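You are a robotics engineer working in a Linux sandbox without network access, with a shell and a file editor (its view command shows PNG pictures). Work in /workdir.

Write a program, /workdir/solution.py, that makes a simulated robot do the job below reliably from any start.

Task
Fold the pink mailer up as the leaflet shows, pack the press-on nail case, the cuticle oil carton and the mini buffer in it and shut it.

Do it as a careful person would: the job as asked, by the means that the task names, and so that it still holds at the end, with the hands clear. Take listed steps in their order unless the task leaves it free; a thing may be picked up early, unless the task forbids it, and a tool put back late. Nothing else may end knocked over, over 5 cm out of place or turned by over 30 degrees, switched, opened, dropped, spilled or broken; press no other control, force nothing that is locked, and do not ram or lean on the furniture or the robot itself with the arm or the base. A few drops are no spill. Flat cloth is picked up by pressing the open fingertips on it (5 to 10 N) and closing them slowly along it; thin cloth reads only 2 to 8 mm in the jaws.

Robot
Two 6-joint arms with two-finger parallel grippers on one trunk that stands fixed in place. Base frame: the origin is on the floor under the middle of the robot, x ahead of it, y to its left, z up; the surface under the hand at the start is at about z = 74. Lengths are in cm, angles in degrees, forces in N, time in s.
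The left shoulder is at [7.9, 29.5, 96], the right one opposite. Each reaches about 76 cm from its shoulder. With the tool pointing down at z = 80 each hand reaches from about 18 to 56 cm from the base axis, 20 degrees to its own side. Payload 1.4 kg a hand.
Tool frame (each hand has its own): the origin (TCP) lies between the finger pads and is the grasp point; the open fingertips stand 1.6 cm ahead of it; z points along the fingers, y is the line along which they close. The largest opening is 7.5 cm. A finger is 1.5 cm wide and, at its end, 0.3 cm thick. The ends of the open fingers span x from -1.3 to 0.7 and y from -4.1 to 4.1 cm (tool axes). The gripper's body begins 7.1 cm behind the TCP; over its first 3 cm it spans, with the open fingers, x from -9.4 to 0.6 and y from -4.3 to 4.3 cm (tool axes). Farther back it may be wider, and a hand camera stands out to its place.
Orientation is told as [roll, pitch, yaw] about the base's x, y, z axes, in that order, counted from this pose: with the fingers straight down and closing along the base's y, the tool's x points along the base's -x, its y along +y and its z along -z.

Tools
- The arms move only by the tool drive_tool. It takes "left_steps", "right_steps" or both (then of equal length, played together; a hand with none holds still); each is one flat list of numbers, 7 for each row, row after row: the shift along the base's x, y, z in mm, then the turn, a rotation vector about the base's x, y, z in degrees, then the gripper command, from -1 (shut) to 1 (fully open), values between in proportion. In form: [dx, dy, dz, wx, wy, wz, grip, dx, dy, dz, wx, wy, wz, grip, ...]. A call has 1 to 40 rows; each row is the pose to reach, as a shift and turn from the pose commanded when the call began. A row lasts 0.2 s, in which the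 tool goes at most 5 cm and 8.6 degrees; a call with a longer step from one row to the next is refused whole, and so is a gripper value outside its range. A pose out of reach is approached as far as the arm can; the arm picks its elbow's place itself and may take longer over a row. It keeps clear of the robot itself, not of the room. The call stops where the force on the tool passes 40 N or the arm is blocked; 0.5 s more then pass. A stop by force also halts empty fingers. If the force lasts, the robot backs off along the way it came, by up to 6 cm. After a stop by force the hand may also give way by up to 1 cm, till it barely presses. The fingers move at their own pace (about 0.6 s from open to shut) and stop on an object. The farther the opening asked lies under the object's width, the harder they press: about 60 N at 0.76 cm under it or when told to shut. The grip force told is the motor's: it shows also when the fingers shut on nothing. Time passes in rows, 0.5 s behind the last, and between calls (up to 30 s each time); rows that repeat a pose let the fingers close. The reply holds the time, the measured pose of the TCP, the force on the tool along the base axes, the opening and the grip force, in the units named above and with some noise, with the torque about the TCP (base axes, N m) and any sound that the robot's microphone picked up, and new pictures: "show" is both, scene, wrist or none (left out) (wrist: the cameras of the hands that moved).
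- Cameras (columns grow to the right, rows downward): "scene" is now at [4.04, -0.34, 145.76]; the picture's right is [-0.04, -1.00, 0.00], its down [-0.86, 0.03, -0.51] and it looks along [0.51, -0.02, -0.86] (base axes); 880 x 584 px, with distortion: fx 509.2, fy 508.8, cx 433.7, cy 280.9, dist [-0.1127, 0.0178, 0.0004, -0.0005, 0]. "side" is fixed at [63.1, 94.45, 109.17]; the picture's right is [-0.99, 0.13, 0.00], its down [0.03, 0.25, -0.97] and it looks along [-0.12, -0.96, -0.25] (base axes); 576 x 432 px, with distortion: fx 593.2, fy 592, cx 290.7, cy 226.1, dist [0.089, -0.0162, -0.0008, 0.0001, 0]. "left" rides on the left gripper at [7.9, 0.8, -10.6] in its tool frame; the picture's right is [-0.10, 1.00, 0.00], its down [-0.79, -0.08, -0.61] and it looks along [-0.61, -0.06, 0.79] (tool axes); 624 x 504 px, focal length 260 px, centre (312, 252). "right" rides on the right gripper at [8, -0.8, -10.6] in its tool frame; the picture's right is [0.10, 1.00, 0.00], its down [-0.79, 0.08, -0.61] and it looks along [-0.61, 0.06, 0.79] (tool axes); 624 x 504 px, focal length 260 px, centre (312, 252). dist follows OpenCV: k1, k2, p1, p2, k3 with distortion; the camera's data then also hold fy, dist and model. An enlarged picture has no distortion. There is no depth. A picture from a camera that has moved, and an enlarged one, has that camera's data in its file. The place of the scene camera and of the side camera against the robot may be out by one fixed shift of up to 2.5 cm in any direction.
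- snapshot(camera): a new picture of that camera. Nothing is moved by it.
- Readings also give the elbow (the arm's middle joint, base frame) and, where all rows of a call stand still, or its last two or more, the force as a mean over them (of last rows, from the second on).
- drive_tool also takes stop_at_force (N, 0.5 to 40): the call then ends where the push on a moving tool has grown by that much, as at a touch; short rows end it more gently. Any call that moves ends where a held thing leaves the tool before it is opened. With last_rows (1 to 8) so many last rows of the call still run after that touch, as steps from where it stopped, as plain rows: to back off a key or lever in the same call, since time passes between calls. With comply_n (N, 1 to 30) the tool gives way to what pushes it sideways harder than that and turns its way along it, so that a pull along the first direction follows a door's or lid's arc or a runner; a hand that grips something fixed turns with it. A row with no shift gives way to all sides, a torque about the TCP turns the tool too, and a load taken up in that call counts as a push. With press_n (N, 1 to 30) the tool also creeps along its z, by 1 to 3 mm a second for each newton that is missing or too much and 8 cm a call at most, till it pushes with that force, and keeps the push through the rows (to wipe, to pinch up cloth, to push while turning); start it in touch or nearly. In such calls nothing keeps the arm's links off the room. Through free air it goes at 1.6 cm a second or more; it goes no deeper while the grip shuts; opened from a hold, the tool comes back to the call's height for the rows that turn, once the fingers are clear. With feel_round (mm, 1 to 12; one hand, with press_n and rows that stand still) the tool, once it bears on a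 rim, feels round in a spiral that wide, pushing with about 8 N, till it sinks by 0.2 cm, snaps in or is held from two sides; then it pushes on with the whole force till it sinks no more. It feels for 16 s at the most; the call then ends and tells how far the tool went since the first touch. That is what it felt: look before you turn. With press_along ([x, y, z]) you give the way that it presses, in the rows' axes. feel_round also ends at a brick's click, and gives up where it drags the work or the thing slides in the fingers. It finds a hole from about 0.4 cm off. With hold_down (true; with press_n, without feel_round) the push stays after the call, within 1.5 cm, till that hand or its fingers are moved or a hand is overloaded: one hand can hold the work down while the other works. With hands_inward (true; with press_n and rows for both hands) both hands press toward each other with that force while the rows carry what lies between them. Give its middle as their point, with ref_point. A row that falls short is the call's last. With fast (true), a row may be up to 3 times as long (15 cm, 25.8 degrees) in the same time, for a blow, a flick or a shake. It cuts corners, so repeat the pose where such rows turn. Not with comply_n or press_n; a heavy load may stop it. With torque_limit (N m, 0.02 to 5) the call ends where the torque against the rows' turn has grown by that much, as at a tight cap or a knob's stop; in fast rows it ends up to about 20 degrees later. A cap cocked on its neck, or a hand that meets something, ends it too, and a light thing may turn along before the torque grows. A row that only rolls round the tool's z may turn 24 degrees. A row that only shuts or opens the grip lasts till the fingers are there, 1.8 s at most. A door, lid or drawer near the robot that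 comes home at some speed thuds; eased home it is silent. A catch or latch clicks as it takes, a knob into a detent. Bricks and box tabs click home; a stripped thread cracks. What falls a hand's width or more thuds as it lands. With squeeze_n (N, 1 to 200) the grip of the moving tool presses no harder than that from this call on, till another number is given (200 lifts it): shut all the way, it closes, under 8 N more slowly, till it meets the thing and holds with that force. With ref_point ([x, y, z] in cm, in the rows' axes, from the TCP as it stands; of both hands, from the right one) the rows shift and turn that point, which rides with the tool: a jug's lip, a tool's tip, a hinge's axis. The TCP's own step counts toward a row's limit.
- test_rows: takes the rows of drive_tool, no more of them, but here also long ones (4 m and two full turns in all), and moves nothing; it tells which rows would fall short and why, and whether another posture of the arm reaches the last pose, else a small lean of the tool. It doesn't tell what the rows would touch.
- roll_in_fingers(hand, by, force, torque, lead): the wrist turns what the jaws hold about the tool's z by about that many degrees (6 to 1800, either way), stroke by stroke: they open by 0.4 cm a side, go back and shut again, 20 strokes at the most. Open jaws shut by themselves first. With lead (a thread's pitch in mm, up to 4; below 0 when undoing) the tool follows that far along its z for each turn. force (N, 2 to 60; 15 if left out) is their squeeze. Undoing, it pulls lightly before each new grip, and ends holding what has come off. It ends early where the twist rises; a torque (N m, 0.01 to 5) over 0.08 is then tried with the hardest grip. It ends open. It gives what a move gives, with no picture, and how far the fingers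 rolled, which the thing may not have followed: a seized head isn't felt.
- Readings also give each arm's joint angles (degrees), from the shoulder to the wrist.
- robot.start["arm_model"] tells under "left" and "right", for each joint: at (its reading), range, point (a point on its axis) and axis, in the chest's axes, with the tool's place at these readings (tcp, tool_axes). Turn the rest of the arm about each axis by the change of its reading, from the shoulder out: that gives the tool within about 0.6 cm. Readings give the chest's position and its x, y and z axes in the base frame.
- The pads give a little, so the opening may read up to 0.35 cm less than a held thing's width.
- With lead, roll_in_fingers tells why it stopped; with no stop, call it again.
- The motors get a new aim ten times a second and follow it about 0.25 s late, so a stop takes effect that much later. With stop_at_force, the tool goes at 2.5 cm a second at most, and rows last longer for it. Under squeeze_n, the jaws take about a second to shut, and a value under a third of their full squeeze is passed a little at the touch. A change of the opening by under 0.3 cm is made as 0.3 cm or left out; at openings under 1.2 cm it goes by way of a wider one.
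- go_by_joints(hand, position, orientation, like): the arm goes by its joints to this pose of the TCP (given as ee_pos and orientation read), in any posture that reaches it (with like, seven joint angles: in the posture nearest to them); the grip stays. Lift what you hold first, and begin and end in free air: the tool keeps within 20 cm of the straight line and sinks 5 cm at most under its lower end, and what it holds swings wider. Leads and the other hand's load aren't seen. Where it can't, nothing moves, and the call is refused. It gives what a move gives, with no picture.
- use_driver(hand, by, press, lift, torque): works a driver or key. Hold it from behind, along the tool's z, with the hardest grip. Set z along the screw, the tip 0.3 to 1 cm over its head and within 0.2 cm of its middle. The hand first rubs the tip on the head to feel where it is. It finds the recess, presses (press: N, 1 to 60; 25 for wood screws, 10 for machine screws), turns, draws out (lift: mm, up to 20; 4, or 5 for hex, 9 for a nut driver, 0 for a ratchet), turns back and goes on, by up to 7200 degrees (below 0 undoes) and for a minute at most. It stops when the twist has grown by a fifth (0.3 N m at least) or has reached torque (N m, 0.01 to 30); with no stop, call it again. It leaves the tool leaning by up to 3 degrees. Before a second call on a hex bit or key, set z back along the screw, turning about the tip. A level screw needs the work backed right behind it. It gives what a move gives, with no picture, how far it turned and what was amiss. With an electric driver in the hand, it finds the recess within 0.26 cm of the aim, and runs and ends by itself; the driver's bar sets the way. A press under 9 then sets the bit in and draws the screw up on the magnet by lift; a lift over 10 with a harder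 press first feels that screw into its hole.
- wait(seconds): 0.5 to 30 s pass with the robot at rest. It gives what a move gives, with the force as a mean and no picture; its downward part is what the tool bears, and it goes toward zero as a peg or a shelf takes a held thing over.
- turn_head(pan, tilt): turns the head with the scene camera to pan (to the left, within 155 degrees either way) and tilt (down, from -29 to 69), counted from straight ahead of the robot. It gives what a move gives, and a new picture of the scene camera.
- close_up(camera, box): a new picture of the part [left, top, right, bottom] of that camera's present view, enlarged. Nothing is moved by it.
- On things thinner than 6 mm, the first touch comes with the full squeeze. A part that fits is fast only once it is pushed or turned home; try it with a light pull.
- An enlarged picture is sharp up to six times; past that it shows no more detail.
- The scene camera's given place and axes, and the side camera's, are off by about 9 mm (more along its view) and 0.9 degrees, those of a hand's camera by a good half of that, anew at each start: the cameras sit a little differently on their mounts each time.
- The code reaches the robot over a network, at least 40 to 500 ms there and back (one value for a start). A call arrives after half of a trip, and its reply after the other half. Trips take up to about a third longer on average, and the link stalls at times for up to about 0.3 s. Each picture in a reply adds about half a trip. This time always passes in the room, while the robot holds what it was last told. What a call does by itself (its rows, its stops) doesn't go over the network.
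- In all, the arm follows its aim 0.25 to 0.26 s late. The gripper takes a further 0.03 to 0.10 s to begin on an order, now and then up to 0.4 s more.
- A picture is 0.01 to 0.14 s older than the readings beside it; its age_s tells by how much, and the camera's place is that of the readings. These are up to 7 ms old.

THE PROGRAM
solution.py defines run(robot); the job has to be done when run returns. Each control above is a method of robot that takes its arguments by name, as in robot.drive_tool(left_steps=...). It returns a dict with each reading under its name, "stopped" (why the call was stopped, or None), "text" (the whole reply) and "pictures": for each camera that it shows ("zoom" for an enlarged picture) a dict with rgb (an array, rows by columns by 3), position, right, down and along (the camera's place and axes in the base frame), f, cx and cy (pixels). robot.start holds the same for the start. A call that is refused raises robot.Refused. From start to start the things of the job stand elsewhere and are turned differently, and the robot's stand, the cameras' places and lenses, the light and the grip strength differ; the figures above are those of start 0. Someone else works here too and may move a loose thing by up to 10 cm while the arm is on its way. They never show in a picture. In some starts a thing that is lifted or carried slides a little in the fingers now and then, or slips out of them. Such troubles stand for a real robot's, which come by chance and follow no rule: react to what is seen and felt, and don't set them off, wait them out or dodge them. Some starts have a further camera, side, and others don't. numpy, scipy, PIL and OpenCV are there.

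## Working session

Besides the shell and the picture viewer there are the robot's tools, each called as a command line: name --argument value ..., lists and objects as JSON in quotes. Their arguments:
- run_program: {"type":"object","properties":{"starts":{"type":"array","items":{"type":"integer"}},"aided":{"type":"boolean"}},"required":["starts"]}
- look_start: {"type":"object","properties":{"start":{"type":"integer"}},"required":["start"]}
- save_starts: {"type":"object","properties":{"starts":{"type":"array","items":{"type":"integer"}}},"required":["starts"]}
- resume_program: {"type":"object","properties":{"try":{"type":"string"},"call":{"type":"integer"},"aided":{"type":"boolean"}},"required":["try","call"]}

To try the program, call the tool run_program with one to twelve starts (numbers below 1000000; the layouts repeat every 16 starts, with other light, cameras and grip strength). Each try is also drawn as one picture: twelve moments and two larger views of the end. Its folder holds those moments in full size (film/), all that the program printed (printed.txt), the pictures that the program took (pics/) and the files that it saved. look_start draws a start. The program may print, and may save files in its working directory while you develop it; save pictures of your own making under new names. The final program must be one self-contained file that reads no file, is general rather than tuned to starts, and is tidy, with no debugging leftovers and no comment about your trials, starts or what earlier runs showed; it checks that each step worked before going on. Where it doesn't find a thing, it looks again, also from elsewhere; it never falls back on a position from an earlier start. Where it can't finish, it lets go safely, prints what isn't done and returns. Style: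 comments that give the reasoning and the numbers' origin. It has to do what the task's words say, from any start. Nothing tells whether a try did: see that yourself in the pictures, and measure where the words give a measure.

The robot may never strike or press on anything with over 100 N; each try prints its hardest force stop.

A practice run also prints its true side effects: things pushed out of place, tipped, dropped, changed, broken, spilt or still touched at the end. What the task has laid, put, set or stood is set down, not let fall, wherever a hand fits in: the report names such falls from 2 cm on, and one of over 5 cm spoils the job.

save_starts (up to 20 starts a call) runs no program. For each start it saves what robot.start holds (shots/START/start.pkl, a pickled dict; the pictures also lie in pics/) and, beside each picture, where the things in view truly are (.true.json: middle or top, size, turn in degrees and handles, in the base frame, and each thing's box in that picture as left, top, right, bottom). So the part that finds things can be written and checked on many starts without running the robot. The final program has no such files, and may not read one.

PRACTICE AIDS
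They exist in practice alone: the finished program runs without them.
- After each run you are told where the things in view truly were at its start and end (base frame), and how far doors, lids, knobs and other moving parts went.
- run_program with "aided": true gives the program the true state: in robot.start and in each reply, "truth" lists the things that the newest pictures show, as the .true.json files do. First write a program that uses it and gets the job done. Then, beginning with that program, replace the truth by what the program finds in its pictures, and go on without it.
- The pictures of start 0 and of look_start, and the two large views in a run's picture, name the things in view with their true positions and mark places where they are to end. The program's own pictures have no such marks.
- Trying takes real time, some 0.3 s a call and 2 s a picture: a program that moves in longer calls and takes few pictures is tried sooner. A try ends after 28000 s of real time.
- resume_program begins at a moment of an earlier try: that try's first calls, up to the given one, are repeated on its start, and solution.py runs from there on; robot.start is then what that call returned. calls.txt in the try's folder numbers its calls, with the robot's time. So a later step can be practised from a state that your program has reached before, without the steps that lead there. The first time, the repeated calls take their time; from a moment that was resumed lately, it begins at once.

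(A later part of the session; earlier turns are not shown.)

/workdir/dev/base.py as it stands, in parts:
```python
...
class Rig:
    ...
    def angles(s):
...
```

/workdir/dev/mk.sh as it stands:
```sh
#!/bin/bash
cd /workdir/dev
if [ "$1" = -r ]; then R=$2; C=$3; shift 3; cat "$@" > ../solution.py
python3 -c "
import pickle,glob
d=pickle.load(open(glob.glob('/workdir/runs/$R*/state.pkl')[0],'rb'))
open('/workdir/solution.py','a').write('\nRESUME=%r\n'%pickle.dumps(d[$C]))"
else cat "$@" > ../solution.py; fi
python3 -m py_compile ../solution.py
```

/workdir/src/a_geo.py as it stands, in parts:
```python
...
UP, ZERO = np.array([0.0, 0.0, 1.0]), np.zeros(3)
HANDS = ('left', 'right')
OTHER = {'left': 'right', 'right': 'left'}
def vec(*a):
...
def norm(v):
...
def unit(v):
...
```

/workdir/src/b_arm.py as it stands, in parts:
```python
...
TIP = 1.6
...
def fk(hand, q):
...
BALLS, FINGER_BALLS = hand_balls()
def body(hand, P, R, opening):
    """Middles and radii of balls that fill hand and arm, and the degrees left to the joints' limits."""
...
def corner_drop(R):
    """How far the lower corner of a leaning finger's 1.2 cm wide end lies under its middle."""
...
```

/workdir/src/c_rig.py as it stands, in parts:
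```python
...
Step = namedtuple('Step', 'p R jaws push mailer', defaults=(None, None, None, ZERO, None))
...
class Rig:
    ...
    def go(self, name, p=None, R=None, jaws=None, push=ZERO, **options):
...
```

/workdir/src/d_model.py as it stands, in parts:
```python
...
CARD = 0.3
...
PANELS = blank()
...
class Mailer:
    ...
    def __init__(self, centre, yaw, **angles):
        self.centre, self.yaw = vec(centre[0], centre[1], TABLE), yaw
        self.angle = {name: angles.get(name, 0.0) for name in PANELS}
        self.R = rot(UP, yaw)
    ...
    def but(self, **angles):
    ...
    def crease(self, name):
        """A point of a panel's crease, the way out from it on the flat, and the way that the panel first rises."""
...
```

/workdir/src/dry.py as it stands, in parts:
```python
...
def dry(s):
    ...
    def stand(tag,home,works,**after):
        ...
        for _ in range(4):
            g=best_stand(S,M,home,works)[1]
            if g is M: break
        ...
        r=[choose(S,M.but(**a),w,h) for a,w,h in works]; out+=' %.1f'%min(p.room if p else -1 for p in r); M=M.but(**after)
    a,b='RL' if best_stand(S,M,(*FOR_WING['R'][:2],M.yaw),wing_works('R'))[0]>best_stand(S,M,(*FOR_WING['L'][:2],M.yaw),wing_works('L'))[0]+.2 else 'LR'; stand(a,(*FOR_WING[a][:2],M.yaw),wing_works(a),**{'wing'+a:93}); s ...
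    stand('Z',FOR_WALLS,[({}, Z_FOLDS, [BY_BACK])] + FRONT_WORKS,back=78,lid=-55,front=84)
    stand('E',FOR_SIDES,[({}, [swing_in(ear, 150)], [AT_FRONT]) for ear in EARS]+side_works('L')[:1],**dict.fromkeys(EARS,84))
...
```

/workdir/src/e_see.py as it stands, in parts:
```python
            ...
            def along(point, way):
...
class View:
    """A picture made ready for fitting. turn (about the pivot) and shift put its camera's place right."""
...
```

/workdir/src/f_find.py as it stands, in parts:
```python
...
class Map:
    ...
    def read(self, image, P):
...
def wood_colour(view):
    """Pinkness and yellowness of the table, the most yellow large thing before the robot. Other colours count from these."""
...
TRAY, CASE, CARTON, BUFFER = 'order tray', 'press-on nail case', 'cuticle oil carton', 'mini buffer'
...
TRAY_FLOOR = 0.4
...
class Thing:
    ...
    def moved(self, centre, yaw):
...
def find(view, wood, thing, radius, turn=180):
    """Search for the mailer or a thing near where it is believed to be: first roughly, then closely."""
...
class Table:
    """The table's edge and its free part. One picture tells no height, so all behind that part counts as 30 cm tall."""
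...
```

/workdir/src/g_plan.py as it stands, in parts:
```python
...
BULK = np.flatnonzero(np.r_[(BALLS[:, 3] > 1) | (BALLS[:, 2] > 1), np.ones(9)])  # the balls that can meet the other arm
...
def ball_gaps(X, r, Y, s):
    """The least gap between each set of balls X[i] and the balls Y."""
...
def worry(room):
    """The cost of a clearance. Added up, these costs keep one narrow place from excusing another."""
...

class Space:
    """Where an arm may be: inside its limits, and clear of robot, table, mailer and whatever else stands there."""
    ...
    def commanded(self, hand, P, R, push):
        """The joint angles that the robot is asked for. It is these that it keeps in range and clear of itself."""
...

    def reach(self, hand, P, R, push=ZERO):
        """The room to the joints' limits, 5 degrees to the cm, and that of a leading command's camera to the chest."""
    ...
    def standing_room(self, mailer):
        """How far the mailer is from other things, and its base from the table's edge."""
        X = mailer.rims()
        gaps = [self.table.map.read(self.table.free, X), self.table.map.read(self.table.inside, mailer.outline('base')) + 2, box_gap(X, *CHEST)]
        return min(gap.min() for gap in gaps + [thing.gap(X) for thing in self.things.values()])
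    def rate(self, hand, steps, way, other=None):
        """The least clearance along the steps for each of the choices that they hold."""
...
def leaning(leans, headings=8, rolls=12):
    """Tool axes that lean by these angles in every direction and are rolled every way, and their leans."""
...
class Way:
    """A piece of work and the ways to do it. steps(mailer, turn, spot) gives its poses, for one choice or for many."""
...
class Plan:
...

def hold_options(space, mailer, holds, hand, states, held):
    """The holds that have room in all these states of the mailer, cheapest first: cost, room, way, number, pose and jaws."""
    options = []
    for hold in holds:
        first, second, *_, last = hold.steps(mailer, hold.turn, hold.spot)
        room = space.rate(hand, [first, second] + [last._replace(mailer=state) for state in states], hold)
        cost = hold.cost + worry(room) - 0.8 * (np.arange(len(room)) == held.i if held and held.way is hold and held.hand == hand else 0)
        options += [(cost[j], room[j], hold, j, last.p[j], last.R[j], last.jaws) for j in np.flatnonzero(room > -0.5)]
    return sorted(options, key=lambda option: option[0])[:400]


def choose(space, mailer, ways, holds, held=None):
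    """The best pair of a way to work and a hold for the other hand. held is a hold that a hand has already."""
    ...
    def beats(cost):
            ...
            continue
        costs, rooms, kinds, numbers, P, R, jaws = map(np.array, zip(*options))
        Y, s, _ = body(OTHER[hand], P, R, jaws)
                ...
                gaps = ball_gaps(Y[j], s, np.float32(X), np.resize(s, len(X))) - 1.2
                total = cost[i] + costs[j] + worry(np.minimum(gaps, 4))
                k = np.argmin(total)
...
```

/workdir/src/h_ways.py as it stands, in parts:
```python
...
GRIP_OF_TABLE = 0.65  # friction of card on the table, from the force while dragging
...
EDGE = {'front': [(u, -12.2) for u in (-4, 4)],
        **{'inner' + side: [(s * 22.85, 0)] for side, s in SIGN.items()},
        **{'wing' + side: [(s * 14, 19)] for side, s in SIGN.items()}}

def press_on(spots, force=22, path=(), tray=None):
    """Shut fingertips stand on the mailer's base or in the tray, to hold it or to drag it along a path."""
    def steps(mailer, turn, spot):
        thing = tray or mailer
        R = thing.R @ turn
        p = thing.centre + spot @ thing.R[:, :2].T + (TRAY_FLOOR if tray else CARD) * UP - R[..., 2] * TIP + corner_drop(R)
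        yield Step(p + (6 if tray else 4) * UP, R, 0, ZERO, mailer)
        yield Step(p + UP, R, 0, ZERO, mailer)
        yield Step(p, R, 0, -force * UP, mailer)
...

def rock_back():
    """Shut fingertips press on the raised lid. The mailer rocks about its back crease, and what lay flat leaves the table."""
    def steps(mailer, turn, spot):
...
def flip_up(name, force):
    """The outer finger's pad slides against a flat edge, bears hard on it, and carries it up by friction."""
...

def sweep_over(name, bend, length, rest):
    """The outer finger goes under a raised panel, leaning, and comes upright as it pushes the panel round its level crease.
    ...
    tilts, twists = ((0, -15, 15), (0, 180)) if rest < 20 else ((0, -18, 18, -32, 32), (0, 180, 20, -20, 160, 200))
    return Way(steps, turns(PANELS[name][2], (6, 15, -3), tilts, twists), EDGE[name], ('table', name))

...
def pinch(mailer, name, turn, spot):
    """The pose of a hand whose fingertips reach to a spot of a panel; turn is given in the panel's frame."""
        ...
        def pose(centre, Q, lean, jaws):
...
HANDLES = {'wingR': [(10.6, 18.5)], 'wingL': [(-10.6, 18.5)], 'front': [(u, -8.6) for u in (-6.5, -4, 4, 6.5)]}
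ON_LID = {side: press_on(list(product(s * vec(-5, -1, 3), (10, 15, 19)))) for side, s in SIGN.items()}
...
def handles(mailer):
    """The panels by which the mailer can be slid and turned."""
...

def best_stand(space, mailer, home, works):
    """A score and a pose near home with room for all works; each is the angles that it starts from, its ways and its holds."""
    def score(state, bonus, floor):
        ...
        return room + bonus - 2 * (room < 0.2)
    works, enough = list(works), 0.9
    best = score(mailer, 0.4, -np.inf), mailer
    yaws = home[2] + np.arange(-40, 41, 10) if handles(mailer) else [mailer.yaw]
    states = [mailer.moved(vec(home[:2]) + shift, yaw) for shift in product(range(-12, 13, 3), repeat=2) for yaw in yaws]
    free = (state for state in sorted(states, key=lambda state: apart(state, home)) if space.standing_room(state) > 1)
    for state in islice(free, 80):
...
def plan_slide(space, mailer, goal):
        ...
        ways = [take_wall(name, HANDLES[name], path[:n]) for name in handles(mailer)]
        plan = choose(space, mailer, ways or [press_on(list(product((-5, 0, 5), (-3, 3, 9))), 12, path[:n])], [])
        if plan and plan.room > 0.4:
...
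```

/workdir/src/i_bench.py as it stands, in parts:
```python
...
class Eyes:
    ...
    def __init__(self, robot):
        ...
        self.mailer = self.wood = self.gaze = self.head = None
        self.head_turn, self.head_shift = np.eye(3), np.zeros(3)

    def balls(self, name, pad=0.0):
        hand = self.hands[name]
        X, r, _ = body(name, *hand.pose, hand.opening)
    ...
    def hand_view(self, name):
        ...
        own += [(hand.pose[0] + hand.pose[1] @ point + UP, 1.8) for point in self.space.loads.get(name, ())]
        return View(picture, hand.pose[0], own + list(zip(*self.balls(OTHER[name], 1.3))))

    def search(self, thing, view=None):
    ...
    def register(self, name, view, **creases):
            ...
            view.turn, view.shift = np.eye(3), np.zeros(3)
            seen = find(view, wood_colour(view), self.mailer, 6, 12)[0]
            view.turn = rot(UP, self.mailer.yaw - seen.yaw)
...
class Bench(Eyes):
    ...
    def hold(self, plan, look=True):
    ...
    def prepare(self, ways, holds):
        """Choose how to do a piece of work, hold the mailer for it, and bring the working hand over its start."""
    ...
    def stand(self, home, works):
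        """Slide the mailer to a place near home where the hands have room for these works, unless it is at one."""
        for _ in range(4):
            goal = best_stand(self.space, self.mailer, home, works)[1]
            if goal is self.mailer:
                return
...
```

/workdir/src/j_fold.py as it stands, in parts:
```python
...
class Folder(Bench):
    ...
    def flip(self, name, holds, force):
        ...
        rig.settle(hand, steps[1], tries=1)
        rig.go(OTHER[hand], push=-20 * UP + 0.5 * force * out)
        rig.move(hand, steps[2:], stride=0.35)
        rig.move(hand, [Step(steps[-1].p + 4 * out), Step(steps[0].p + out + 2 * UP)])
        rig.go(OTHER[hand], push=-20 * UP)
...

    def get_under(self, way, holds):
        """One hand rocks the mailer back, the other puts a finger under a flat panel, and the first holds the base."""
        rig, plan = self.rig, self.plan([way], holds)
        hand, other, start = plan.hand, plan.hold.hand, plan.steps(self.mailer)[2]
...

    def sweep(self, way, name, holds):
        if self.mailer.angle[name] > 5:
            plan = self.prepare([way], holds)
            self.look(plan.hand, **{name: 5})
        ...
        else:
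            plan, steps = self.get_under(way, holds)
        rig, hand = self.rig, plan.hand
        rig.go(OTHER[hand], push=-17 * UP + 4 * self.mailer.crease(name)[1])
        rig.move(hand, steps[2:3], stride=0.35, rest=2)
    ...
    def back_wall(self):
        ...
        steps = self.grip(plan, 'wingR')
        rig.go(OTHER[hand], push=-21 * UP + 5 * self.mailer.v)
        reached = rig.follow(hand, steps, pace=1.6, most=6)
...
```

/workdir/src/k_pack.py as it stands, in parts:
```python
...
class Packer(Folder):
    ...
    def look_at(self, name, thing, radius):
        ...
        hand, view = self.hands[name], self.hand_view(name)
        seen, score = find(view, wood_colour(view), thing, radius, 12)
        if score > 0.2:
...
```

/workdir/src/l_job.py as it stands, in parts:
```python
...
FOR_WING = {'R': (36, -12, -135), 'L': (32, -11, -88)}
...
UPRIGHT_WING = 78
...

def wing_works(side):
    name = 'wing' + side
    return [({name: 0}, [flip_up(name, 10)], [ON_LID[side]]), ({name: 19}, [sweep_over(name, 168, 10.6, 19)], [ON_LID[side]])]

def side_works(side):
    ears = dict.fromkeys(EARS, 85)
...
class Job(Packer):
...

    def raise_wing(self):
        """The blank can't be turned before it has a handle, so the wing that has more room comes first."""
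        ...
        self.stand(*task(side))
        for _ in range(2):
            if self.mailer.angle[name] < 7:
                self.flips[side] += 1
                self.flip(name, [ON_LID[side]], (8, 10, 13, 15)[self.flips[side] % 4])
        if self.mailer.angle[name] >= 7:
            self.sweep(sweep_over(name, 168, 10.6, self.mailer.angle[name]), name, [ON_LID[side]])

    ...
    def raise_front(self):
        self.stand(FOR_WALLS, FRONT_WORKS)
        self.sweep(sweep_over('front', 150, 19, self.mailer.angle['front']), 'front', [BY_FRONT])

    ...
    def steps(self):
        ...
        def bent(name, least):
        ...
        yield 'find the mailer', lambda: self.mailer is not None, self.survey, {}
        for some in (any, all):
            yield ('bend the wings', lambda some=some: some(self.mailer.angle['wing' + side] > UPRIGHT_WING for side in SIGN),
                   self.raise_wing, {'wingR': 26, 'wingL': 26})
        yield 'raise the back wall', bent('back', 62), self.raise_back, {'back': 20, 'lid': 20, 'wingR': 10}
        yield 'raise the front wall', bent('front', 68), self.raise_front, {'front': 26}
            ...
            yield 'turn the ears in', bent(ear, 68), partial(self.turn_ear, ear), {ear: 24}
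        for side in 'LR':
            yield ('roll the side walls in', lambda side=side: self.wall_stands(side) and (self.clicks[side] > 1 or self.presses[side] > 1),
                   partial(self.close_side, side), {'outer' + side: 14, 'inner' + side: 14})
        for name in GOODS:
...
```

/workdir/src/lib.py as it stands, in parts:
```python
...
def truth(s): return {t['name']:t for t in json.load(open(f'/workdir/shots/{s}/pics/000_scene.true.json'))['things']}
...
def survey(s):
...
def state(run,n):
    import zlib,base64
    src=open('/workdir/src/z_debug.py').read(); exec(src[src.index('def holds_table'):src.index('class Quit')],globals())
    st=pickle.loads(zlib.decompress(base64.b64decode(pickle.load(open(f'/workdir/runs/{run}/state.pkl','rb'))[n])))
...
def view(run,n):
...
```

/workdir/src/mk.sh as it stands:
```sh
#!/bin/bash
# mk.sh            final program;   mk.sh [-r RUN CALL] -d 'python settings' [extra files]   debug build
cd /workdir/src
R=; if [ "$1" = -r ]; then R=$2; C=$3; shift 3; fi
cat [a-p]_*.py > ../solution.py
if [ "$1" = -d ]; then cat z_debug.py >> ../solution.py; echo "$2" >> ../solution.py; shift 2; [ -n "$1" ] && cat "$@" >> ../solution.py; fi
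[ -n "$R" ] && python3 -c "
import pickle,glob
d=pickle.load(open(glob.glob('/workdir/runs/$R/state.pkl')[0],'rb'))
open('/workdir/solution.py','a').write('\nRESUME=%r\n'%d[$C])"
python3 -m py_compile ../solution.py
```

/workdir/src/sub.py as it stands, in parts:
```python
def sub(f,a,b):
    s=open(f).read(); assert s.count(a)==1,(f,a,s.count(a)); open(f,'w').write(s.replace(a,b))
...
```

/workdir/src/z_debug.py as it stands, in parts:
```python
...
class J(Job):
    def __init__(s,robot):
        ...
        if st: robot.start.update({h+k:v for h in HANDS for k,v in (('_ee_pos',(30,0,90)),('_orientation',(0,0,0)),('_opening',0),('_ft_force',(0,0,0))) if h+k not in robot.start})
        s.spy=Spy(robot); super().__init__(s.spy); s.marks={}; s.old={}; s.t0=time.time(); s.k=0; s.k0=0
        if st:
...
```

```bash
cd /workdir/src; export OMP_NUM_THREADS=1; grep -E "^8[5-8] " ../runs/108_start13/trace.txt; cat > t2.py <<'E'
from lib import *
j=state('108_start13',103); M=view('108_start13',84).M; S=j.space
for force in (10,13):
  for pl in [choose(S,M,[flip_up('wingL',force)],[ON_LID['L']])]:
    st=pl.steps(M); h=pl.hold.steps(M)[-1]; out=M.crease('wingL')[1]; print(pl.room,(M.R.T@h.R).T[[2,0]].round(1).tolist())
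    Ya,s,_=body('right',h.p,h.R,0); Yc=body('right',*fk('right',S.commanded('right',h.p,h.R,-20*UP+.5*force*out)),0)[0]
    for k in st[2:]:
        Xa=body('left',k.p,k.R,k.jaws)[0]; Xc=body('left',*fk('left',S.commanded('left',k.p,k.R,k.push)),k.jaws)[0]
        def g(X,Y):
            D=norm(X[:,None]-Y)-s-s[:,None]; a,b=np.unravel_index(D.argmin(),D.shape); f=lambda a:BALLS[a,:3].round().tolist() if a<len(BALLS) else a-len(BALLS); return f'{D.min():.1f} {f(a)}{f(b)}'
        print(g(Xa,Ya),'|',g(Xc,Ya),'|',g(Xc,Yc))
E
python3 t2.py; grep -h "other arm" ../runs/*/log.txt ../runs/*/printed.txt | cut -c1-150 | sort | uniq -c | head
```

```text
85 l tip[-11.1 19.4 1.5] lag[-0.2 -0 0.1] [0 -0 1] push[0 0 0] F[5 5 -1] o7.46
86 r tip[5.1 9.1 0] lag[-0.1 0.9 0.4] [2 -0 0] push[-5 0 -20] F[7 1 27] o0.0
87 l tip[-9.4 18.9 2.2] lag[-0.2 0.1 0.8] [-1 -0 0] push[10 0 0] F[-10 1 -5] o7.5
88 l tip[-10.3 18.5 1.9] lag[0.6 0.5 1] [1 -2 -0] push[0 0 0] F[-2 -1 -5] o7.46
2.4383023 [[0.0, 0.2, -1.0], [-0.5, -0.9, -0.2]]
9.6 [-0.0, -1.0, -5.0][-1.0, 3.0, -8.0] | 10.2 00 | 10.6 00
8.8 [-0.0, -1.0, -5.0][-1.0, 3.0, -8.0] | 4.1 [-0.0, -1.0, -5.0][-1.0, 3.0, -8.0] | 5.4 [-0.0, -1.0, -5.0][-6.0, 3.0, -8.0]
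8.4 [-0.0, -1.0, -5.0][-1.0, 3.0, -8.0] | 3.6 [-0.0, -1.0, -5.0][-3.0, 3.0, -8.0] | 2.6 [-0.0, -1.0, -5.0]0
7.9 [-0.0, -1.0, -5.0][-3.0, 3.0, -8.0] | 3.4 [0.0, -1.0, -3.0][-6.0, 3.0, -8.0] | 1.7 [-0.0, -1.0, -5.0]0
7.2 [-0.0, -1.0, -5.0][-3.0, 3.0, -8.0] | 3.8 [0.0, -1.0, -3.0][-6.0, 3.0, -8.0] | 1.8 [-0.0, -1.0, -5.0]0
6.3 [-0.0, -1.0, -5.0][-3.0, 3.0, -8.0] | 4.7 [-0.0, -1.0, -5.0][-3.0, 3.0, -8.0] | 3.0 [-0.0, -1.0, -5.0]0
1.9147117 [[0.0, 0.4, -0.9], [-0.5, -0.8, -0.3]]
10.5 [8.0, 0.0, -12.0][8.0, 0.0, -12.0] | 11.2 [-0.0, -1.0, -5.0][-1.0, 3.0, -8.0] | 12.5 [8.0, 0.0, -12.0][-1.0, 3.0, -8.0]
9.7 [8.0, 0.0, -12.0][8.0, 0.0, -12.0] | 3.4 [-0.0, -1.0, -5.0][-3.0, 3.0, -8.0] | 5.4 [-0.0, -1.0, -5.0][-8.0, 3.0, -8.0]
9.4 [-0.0, -1.0, -5.0][-3.0, 3.0, -8.0] | 3.0 [-0.0, -1.0, -5.0][-6.0, 3.0, -8.0] | 3.9 [-0.0, -1.0, -5.0]0
8.8 [-0.0, -1.0, -5.0][-3.0, 3.0, -8.0] | 2.8 [0.0, -1.0, -3.0][-6.0, 3.0, -8.0] | 3.3 [-0.0, -1.0, -5.0]0
8.1 [-0.0, -1.0, -5.0][-3.0, 3.0, -8.0] | 3.4 [0.0, -1.0, -3.0][-6.0, 3.0, -8.0] | 3.7 [-0.0, -1.0, -5.0]0
7.3 [-0.0, -1.0, -5.0][-6.0, 3.0, -8.0] | 4.8 [-0.0, -1.0, -5.0][-6.0, 3.0, -8.0] | 5.2 [-0.0, -1.0, -5.0]0
      1    >> 124 left hand out of reach, approached as far as the arm can: row 28 (row 28: the arm would meet the other arm; short by 0.4 cm and 0.0 degrees)
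      1    >> 137 left hand out of reach, approached as far as the arm can: row 1 (row 1: the arm would meet the other arm; short by 1.3 cm and 2.0 degrees)
      1    >> 479 right hand out of reach, approached as far as the arm can: row 4 (row 4: the arm would meet the other arm; short by 0.6 cm and 0.0 degrees) 
      1    >> 556 left hand out of reach, approached as far as the arm can: row 4 (row 4: the arm would meet the other arm; short by 0.5 cm and 8.0 degrees)
      1    >> 710 right hand out of reach, approached as far as the arm can: row 2 (row 2: the arm would meet the other arm; short by 1.8 cm and 8.0 degrees)
      1    >> 711 right hand out of reach, approached as far as the arm can: row 1 (row 1: the arm would meet the other arm; short by 1.4 cm and 7.0 degrees)
      1    >> 712 right hand out of reach, approached as far as the arm can: row 1 (row 1: the arm would meet the other arm; short by 1.3 cm and 7.0 degrees)
      1    >> 760 right hand out of reach, approached as far as the arm can: row 2 (row 2: the arm would meet the other arm; short by 1.2 cm and 1.0 degrees)
      1    >> 763 right hand out of reach, approached as far as the arm can: row 1 (row 1: the arm would meet the other arm; short by 1.5 cm and 2.0 degrees)
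      1    >> 764 right hand out of reach, approached as far as the arm can: row 3 (row 3: the arm would meet the other arm; short by 0.8 cm and 2.0 degrees)
```

```bash
cd /workdir/src; export OMP_NUM_THREADS=1; python3 - <<'E'
from sub import *
# wood colour per hand
sub('i_bench.py','''        self.head_turn, self.head_shift = np.eye(3), np.zeros(3)

''','''        self.head_turn, self.head_shift = np.eye(3), np.zeros(3)
        self.woods = {name: wood_colour(View(robot.start['pictures'][name])) for name in HANDS}

''')
sub('i_bench.py','''        return View(picture, hand.pose[0], own + list(zip(*self.balls(OTHER[name], 1.3))))
''','''        view = View(picture, hand.pose[0], own + list(zip(*self.balls(OTHER[name], 1.3))))
        # Many pictures show little but the mailer, so a camera keeps the most wooden colour that it has seen.
        self.woods[name] = min(self.woods[name], wood_colour(view), key=lambda wood: 2 * wood[0] - wood[1])
        return view
''')
sub('i_bench.py','find(view, wood_colour(view), self.mailer, 6, 12)','find(view, self.woods[name], self.mailer, 6, 12)')
sub('k_pack.py','find(view, wood_colour(view), thing, radius, 12)','find(view, self.woods[name], thing, radius, 12)')
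sub('z_debug.py',"        s.spy=Spy(robot);","        if st: robot.start['pictures']={h:dict(rgb=np.full((99,99,3),128,np.uint8),position=vec(50,0,130),along=-UP,right=vec(0,-1,0),down=vec(-1,0,0),f=50,cx=50,cy=50) for h in HANDS}\n        s.spy=Spy(robot);")
# holder's command
cut('g_plan.py','def hold_options','def choose','''def hold_options(space, mailer, holds, hand, states, held):
    """The holds that have room in all these states of the mailer, cheapest first: cost, room, way, number, pose, jaws and push."""
    options = []
    for hold in holds:
        first, second, *_, last = hold.steps(mailer, hold.turn, hold.spot)
        room = space.rate(hand, [first, second] + [last._replace(mailer=state) for state in states], hold)
        cost = hold.cost + worry(room) - 0.8 * (np.arange(len(room)) == held.i if held and held.way is hold and held.hand == hand else 0)
        options += [(cost[j], room[j], hold, j, last.p[j], last.R[j], last.jaws, last.push) for j in np.flatnonzero(room > -0.5)]
    return sorted(options, key=lambda option: option[0])[:400]


''')
cut('g_plan.py','        costs, rooms, kinds, numbers, P, R, jaws =','                total = cost[i]','''        costs, rooms, kinds, numbers, P, R, jaws, pushes = map(np.array, zip(*options))
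        holder = space.bulk(OTHER[hand], P, R, jaws, pushes + brace(steps) * (pushes[:, 2:] < -15))
        for i in order:
            j = np.flatnonzero(beats(costs + cost[i] + worry(4)))
            if len(j):
                worker = space.bulk(hand, *map(np.array, zip(*[(step.p[i], step.R[i], step.jaws, (step.push + 0 * step.p)[i]) for step in steps])))
                gaps = np.min([ball_gaps(Y[j], r, X.reshape(-1, 3), np.tile(r, len(X))) for (Y, r), (X, _) in zip(holder, worker)], 0)
''')
sub('g_plan.py','''    def reach(self, hand''','''    def bulk(self, hand, P, R, jaws, push):
        """The balls that have to stay clear of the other arm's: those of the true poses, and those of the commanded ones."""
        (X, r, _), (Y, _, _) = body(hand, P, R, jaws), body(hand, *fk(hand, self.commanded(hand, P, R, push)), jaws)
        return [(np.float32(balls[:, BULK]), np.float32(r[BULK] + margin)) for balls, margin in ((X, 0.6), (Y, 1.0))]

    def reach(self, hand''')
sub('g_plan.py','''class Space:''','''def brace(steps):
    """A hand that presses the mailer down also pushes against half of the other's level push, or it would be dragged along."""
    return -0.5 * np.reshape([step.push + 0 * step.p for step in steps[2:]], (-1, 3)).mean(0) * (1, 1, 0)


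class Space:''')
sub('j_fold.py','''        rig.go(OTHER[hand], push=-20 * UP + 0.5 * force * out)
        rig.move(hand, steps[2:], stride=0.35)
''','''        rig.go(OTHER[hand], push=-20 * UP + brace(steps))
        with suppress(OutOfReach):
            rig.move(hand, steps[2:], stride=0.35)
''')
sub('j_fold.py','push=-17 * UP + 4 * self.mailer.crease(name)[1])','push=-17 * UP + brace(steps))')
sub('j_fold.py','push=-21 * UP + 5 * self.mailer.v)','push=-21 * UP + brace(steps))')
# stand
sub('h_ways.py','''    works, enough = list(works), 0.9
    best = score(mailer, 0.4, -np.inf), mailer
''','''    works, enough = list(works), 1.3
    best = score(mailer, inertia, -np.inf), mailer
''')
sub('h_ways.py','def best_stand(space, mailer, home, works):','def best_stand(space, mailer, home, works, inertia=0.5):')
sub('i_bench.py','''        for _ in range(4):
            goal = best_stand(self.space, self.mailer, home, works)[1]
''','''        for slides in range(4):
            goal = best_stand(self.space, self.mailer, home, works, 0.5 + 0.5 * slides)[1]
''')
# partial sweep
sub('h_ways.py','def sweep_over(name, bend, length, rest):','def sweep_over(name, bend, length, rest, cost=0.0):')
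sub('h_ways.py',"tilts, twists), EDGE[name], ('table', name))","tilts, twists), EDGE[name], ('table', name), cost=cost)")
sub('j_fold.py','''    def sweep(self, way, name, holds):
        if self.mailer.angle[name] > 5:
            plan = self.prepare([way], holds)''','''    def sweep(self, ways, name, holds):
        if self.mailer.angle[name] > 5:
            plan = self.prepare(ways, holds)''')
sub('j_fold.py','self.get_under(way, holds)','self.get_under(ways, holds)')
sub('j_fold.py','def get_under(self, way, holds)','def get_under(self, ways, holds)')
sub('j_fold.py','self.rig, self.plan([way], holds)','self.rig, self.plan(ways, holds)')
cut('l_job.py','def wing_works','def side_works','''def wing_sweeps(name, rest):
    """A finger that fits under a low wing may lack the reach to fold it right over. Then it first raises it for a better one."""
    return [sweep_over(name, 168, 10.6, rest)] + [sweep_over(name, 85, 10.6, rest, 1.3)] * (rest < 20)


def wing_works(mailer, side):
    name, holds = 'wing' + side, [ON_LID[side]]
    rest = mailer.angle[name]
    return ([({}, [flip_up(name, 12)], holds)] * (rest < 7)
            + [({name: angle}, wing_sweeps(name, angle), holds) for angle in {max(rest, 14), max(rest, 40)}])


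''')
sub('l_job.py','wing_works(side)\n        sides','wing_works(self.mailer, side)\n        sides')
sub('l_job.py','self.sweep(sweep_over(name, 168, 10.6, self.mailer.angle[name]), name','self.sweep(wing_sweeps(name, self.mailer.angle[name]), name')
sub('l_job.py',"self.sweep(sweep_over('front', 150, 19, self.mailer.angle['front']), 'front'","self.sweep([sweep_over('front', 150, 19, self.mailer.angle['front'])], 'front'")
sub('l_job.py','(8, 10, 13, 15)','(9, 11, 13, 15)')
sub('d_model.py',"{name: angles.get(name, 0.0) for name in PANELS}","{name: float(angles.get(name, 0)) for name in PANELS}")
E
sed -i "s/wing_works(\('[RL]'\|[ab]\))/wing_works(M,\1)/g" dry.py
cut -c1-160 ../runs/107_start2/log.txt | sed -n '1,40p'; grep -l "follow front" ../runs/10*/log.txt
```

```text
== 116 raise the back wall (0s, t=0)
120 look r by0.2 [0.7 0.7 0.1][-1 1 -4] wingR~84/94 d[0.5 0.5]1 {wingR=94 x=35.5 y=-11.9 yaw=-134}
124 grip wingR 0.2
130 stock d[0.1 0.2]1 {wingR=84 x=38.0 y=-10.0 yaw=-145}
130 PLAN z_fold 0.5 r [9.9 15] z[-0.2 0.8 -0.6] x[0.1 0.6 0.8] | l [2 -2] z[0.4 0.4 -0.8] x[0.1 -0.9 -0.4]
132 look l by0.5 [-0.3 -0.1 -0.1][1 -2 3] d[0.1 0.2]1
138 look r by0.5 [0.2 -0.4 0.2][1 -0 -4] wingR~82/84 d[0.1 0.2]1
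142 grip wingR 0.2
143-164 follow back 140/136 lid -105/-99 wingR 78/72 [5.3 2.1 12.3] {bearR=-2}
>> 165 right hand out of reach, approached as far as the arm can: row 1 (row 1: the arm would meet the robot's body; short by 0.7 cm and 2.0 degrees)
Trying to raise the back wall: the right hand fell short: the arm would meet the robot's body.
>> 167 right hand out of reach, approached as far as the arm can: row 1 (row 1: the arm would meet the robot's body; short by 0.9 cm and 4.0 degrees)
While getting clear: the right hand fell short: the arm would meet the robot's body.
>> 171 right hand out of reach, approached as far as the arm can: row 1 (row 1: the arm would meet the robot's body; short by 0.9 cm and 3.0 degrees)
While getting clear: the right hand fell short: the arm would meet the robot's body.
>> 176 right hand out of reach, approached as far as the arm can: row 1 (row 1: the arm would meet the robot's body; short by 0.3 cm and 1.0 degrees)
While getting clear: the right hand fell short: the arm would meet the robot's body.
== 176 raise the front wall (362s, t=421)
176 PLAN sweep_over 1.2 l [-4 -12.2] z[0.3 0.2 -0.9] x[1 -0.1 0.2] | r [3 2.5] z[-0.4 0 -0.9] x[0.8 -0.5 -0.3]
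179 look r by0.0 [0.3 0.1 0.1][0 1 -4] back~78/67 lid~-56/-63 d[-22.1 16.4]113 {back=67 lid=-63 wingR=79 x=60.2 y=-26.2 yaw=103 TILT 40}
Trying to raise the front wall: the right hand does not see the mailer where it was.
185 stock front~0/1 back~78/63 wingR~82/74 d[0.1 0.5]1 {back=63 lid=-60 wingR=74 x=62.1 y=-23.8}
== 185 raise the front wall (440s, t=452)
Trying to raise the front wall: the right hand found no free way.
187 stock front~0/1 back~73/63 wingR~82/74 d[0.1 0.5]1
== 187 raise the front wall (451s, t=452)
../runs/103_start3/log.txt
```

```bash
cd /workdir/src; export OMP_NUM_THREADS=1; python3 - <<'E'
from sub import *
sub('h_ways.py','''    def steps(mailer, turn, spot):
        p, R = pinch(mailer, name, turn, spot)
        yield Step(p - 6 * R[..., 2], R, 3, ZERO, mailer)
''','''    def steps(mailer, turn, spot):
        # A crease that is bent a little farther springs back, but one that is opened stays open.
        mailer = mailer.but(**{name: np.clip(92, mailer.angle[name], mailer.angle[name] + 8 * (name in HANDLES))})
        p, R = pinch(mailer, name, turn, spot)
        yield Step(p - 6 * R[..., 2], R, 3, ZERO, mailer)
''')
E
sed -i 's/^SET=.*/SET=(0,1,2,3,4,5,6,7,8,11,12,14)/' lib.py; sed -i 's/g=best_stand(S,M,home,works)\[1\]/g=best_stand(S,M,home,works,.5+.5*_)[1]/' dry.py; time python3 dry.py 2 5 0 7
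```

```text
2: | L r(35,-11,-71) 1.4 | R r(39,-12,-135) 2.5 | Z 0.9 | E r(44,-14,-110) 1.1 | SL 1.1 | SR 1.1 | T r(37,-7,-168) 1.1 | C 2.5 54s
5: | L l(26,-11,-106) 1.5 | R r(30,-12,-135) 2.0 | Z r(35,-12,-175) 0.8 | E r(38,-11,-80) 1.0 | SL 1.1 | SR l(38,-8,-100) 0.7 | T r(37,-4,-168) 1.1 | C 2.0 100s
0: | R 1.3 | L r(32,-11,-88) 1.5 | Z r(38,-9,-165) 1.2 | E r(41,-8,-100) 1.1 | SL 1.1 | SR 1.1 | T r(37,-7,-158) 1.1 | C l(37,-7,-168) 2.0 176s
7: | R -1.0 | L r(38,-23,-68) -0.4 | Z r(38,-21,-175) 1.2 | E r(38,-23,-90) 0.7 | SL 0.7 | SR 1.1 | T r(37,-10,-168) 1.1 | C 2.5 117s
real	3m51.846s
user	7m20.937s
sys	0m5.530s
```

```bash
cd /workdir/src; export OMP_NUM_THREADS=1; cat fmap.py; cat > t2.py <<'E'
from lib import *
v,M,tray,tab,q=survey(7); m=truth(7)['pink mailer']; d=(m['centre']-M.centre)*(1,1,0); v.shift=v.shift+d; tray=tray.moved(tray.centre+d,tray.yaw); M=M.moved(m['centre'],m['yaw'])
S=Space(); S.table=Table(v,v.wood,M,tray); S.things={TRAY:tray}; print(tray.centre,tray.yaw)
for x in range(42,23,-3):
    o=f'{x} '
    for y in range(-12,-34,-3):
        N=M.moved((x,y),M.yaw)
        if S.standing_room(N)<1: o+='     .        '; continue
        o+=' '+'/'.join(''.join('%d'%min(9,max(0,p.room*4)) if p and p.room>0 else '-' for p in [choose(S,N.but(**a),w,h) for a,w,h in wing_works(N,s)]) for s in 'RL')+'      '
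    print(o)
E
time python3 t2.py
```

```text
from lib import *
from multiprocessing import Pool
class NoTable:
    def gap(s,X): return 0*X[...,0]+9
def free():
    S=Space(); S.table=NoTable(); return S
def _row(a):
    x,yaw=a; o=''
    for y in YS:
        M=Mailer((x,y),yaw,**ANG); ps=[choose(free(),M.but(**an),w,h) for an,w,h in WORKS]
        r=min(p.room if p else -1 for p in ps); o+='  . ' if r<0 else f'{ps[0].hand[0]}{min(99,int(r*10)):02d} '
    return o
def fmap(ang,works,xs=(34,39,44),ys=(-24,-16,-8,0),yaws=(-165,-145,-125,-105,-85)):
    global ANG,WORKS,YS; ANG,WORKS,YS=ang,works,ys
    with Pool(2) as P: rows=P.map(_row,[(x,w) for w in yaws for x in xs])
    print('x',xs,'y',ys)
    for k,w in enumerate(yaws): print(f'{w:5d}','| '.join(rows[k*len(xs):(k+1)*len(xs)]))
[47.55 12.   74.  ] -26
42      .             .             .         9--/---       7--/---       9--/---       4--/---       ---/---      
39      .             .             .             .         99-/--1       99-/---       97-/---       00-/---      
36      .             .             .             .         99-/257       98-/--8       99-/---       99-/---      
33      .             .             .             .             .             .             .             .        
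30      .             .             .             .             .             .             .             .        
27      .             .             .             .             .             .             .             .        
24      .             .             .             .             .             .             .             .        
real	0m11.019s
user	0m10.709s
sys	0m0.288s
```

```bash
cd /workdir/src; export OMP_NUM_THREADS=1; sed -i '/^for x/,$d' t2.py; cat >> t2.py <<'E'
N=M.moved((36,-27),M.yaw)
for a in (14,19):
  why(S,N.but(wingR=a),sweep_over('wingR',85,10.6,a),2,['right'])
  why(S,N.but(wingL=a),sweep_over('wingL',85,10.6,a),2,['left'])
E
python3 t2.py
```

```text
[47.55 12.   74.  ] -26
   r 17 z [-0.4  0.3 -0.9] x [-0.1 -1.  -0.2] [14. 19.] reach -6.7@0 table 4.6@1[-0 -1 -5.] wingR 5.4@3[-0 -1 -5.]
   r 10 z [-0.6  0.3 -0.7] x [0.2 1.  0.2] [14. 19.] J6 -7.6@6 table 1.7@1[-9  1 -5.] wingR 4.7@3[-3  1 -4.]
   l 9 z [ 0.6  0.3 -0.7] x [-0.2  1.   0.2] [-14.  19.] table 1.7@1[-9 -1 -5.] reach 2.1@6 J6 2.3@5
   l 7 z [ 0.7 -0.  -0.7] x [0. 1. 0.] [-14.  19.] reach -0.2@6 J6 1.5@0 table 2.6@1[-5 -1 -4.]
   r 17 z [-0.4  0.3 -0.9] x [-0.1 -1.  -0.2] [14. 19.] reach -6.6@0 table 4.6@1[-0 -1 -5.] wingR 5.5@3[-0 -1 -5.]
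   r 10 z [-0.6  0.3 -0.7] x [0.2 1.  0.2] [14. 19.] J6 -7.6@5 table 1.8@1[-9  1 -5.] wingR 4.8@3[-3  1 -4.]
   l 9 z [ 0.6  0.3 -0.7] x [-0.2  1.   0.2] [-14.  19.] table 1.8@1[-9 -1 -5.] reach 2.1@5 J6 2.3@4
   l 7 z [ 0.7 -0.  -0.7] x [0. 1. 0.] [-14.  19.] reach -0.2@5 J6 1.5@0 table 2.8@1[-5 -1 -4.]
```

```bash
cd /workdir/src; export OMP_NUM_THREADS=1; python3 - <<'E'
from sub import *
cut('h_ways.py','def press_on','def rock_back','''def press_on(spots, force=22, path=(), tray=None, jaws=0):
    """Fingertips stand on the mailer's base or in the tray, to hold it or to drag it along a path. Open, they can turn it too."""
    def steps(mailer, turn, spot):
        def pose(thing):
            R = thing.R @ turn
            return thing.centre + spot @ thing.R[:, :2].T + (TRAY_FLOOR if tray else CARD) * UP - R[..., 2] * TIP + corner_drop(R), R
        p, R = pose(tray or mailer)
        yield Step(p + (6 if tray else 4) * UP, R, jaws, ZERO, mailer)
        yield Step(p + UP, R, jaws, ZERO, mailer)
        yield Step(p, R, jaws, -force * UP, mailer)
        for before, state in zip(path, path[1:]):
            drag = GRIP_OF_TABLE * unit(pose(state)[0] - pose(before)[0])
            yield Step(*pose(state), jaws, force * (drag - UP), mailer if tray else state)
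    R, lean = leaning((0, 15, 30, 45) if tray else (0, 11, 22, 32), 12 if jaws else 8)
    level = np.abs(R[:, 2, 1]) * jaws < 0.1
    return Way(steps, (R[level], 0.7 * (lean[level] / 32) ** 2), spots, ('table', TRAY) if tray else ('table',))


''')
sub('h_ways.py',"(-3, 3, 9))), 12, path[:n])]","(-3, 3, 9))), 14, path[:n], jaws=5.5)]")
sub('h_ways.py','''    yaws = home[2] + np.arange(-40, 41, 10) if handles(mailer) else [mailer.yaw]
    states = [mailer.moved(vec(home[:2]) + shift, yaw) for shift in product(range(-12, 13, 3), repeat=2) for yaw in yaws]
''','''    states = [mailer.moved(vec(home[:2]) + shift, home[2] + turn) for shift in product(range(-15, 16, 3), repeat=2) for turn in range(-40, 41, 10)]
''')
cut('l_job.py','    def raise_wing','        for _ in range(2):\n            if self.mailer.angle[name] < 7','''    def raise_wing(self, side):
        name = 'wing' + side
        self.stand(FOR_WING[side], wing_works(self.mailer, side))
''')
cut('l_job.py','        for some in (any, all):',"        yield 'raise the back wall'",'''        for side in 'LR':
            yield 'bend the wings', bent('wing' + side, UPRIGHT_WING), partial(self.raise_wing, side), {'wing' + side: 26}
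''')
sub('dry.py',open('dry.py').read().split('\n')[15][4:].split('; stand(a')[0]+"; stand(a,(*FOR_WING[a][:2],M.yaw)","a,b='LR'; stand(a,FOR_WING[a]")
sub('dry.py',"    stand('Z',","    if os.environ.get('W'): return out\n    stand('Z',")
E
time W=1 python3 dry.py
```

```text
0: | L l(32,-11,-88) 1.5 | R r(33,-12,-135) 2.4
1: | L r(26,-14,-88) 2.1 | R 2.5
2: | L r(32,-11,-88) 1.5 | R 2.4
3: | L r(32,-11,-88) 1.5 | R 2.4
4: | L r(29,-17,-88) 2.2 | R 2.5
5: | L l(26,-11,-98) 1.5 | R r(30,-12,-135) 2.0
6: | L r(32,-14,-88) 2.3 | R 2.3
7: | L r(38,-26,-48) 0.1 | R r(36,-21,-115) 1.7
8: | L r(26,-17,-88) 1.8 | R r(33,-12,-115) 2.4
11: | L l(29,-14,-88) 2.3 | R r(30,-9,-135) 2.0
12: | L l(32,-11,-88) 1.5 | R r(36,-12,-135) 2.5
14: | L r(29,-17,-78) 2.5 | R 2.3
real	1m28.534s
user	2m47.743s
sys	0m6.438s
```

```bash
cd /workdir/src; export OMP_NUM_THREADS=1; sed -i "s/mailer.outline('base')) + 2, box_gap/mailer.outline('base')) + 4.5, box_gap/" g_plan.py; time W=1 python3 dry.py 7 4; ./mk.sh -d 'MAX_TRIES=3'
```

```text
7: | L r(35,-23,-58) 2.3 | R r(36,-21,-115) 1.7
4: | L r(29,-17,-88) 2.2 | R 2.5
real	0m25.880s
user	0m33.434s
sys	0m1.606s
```

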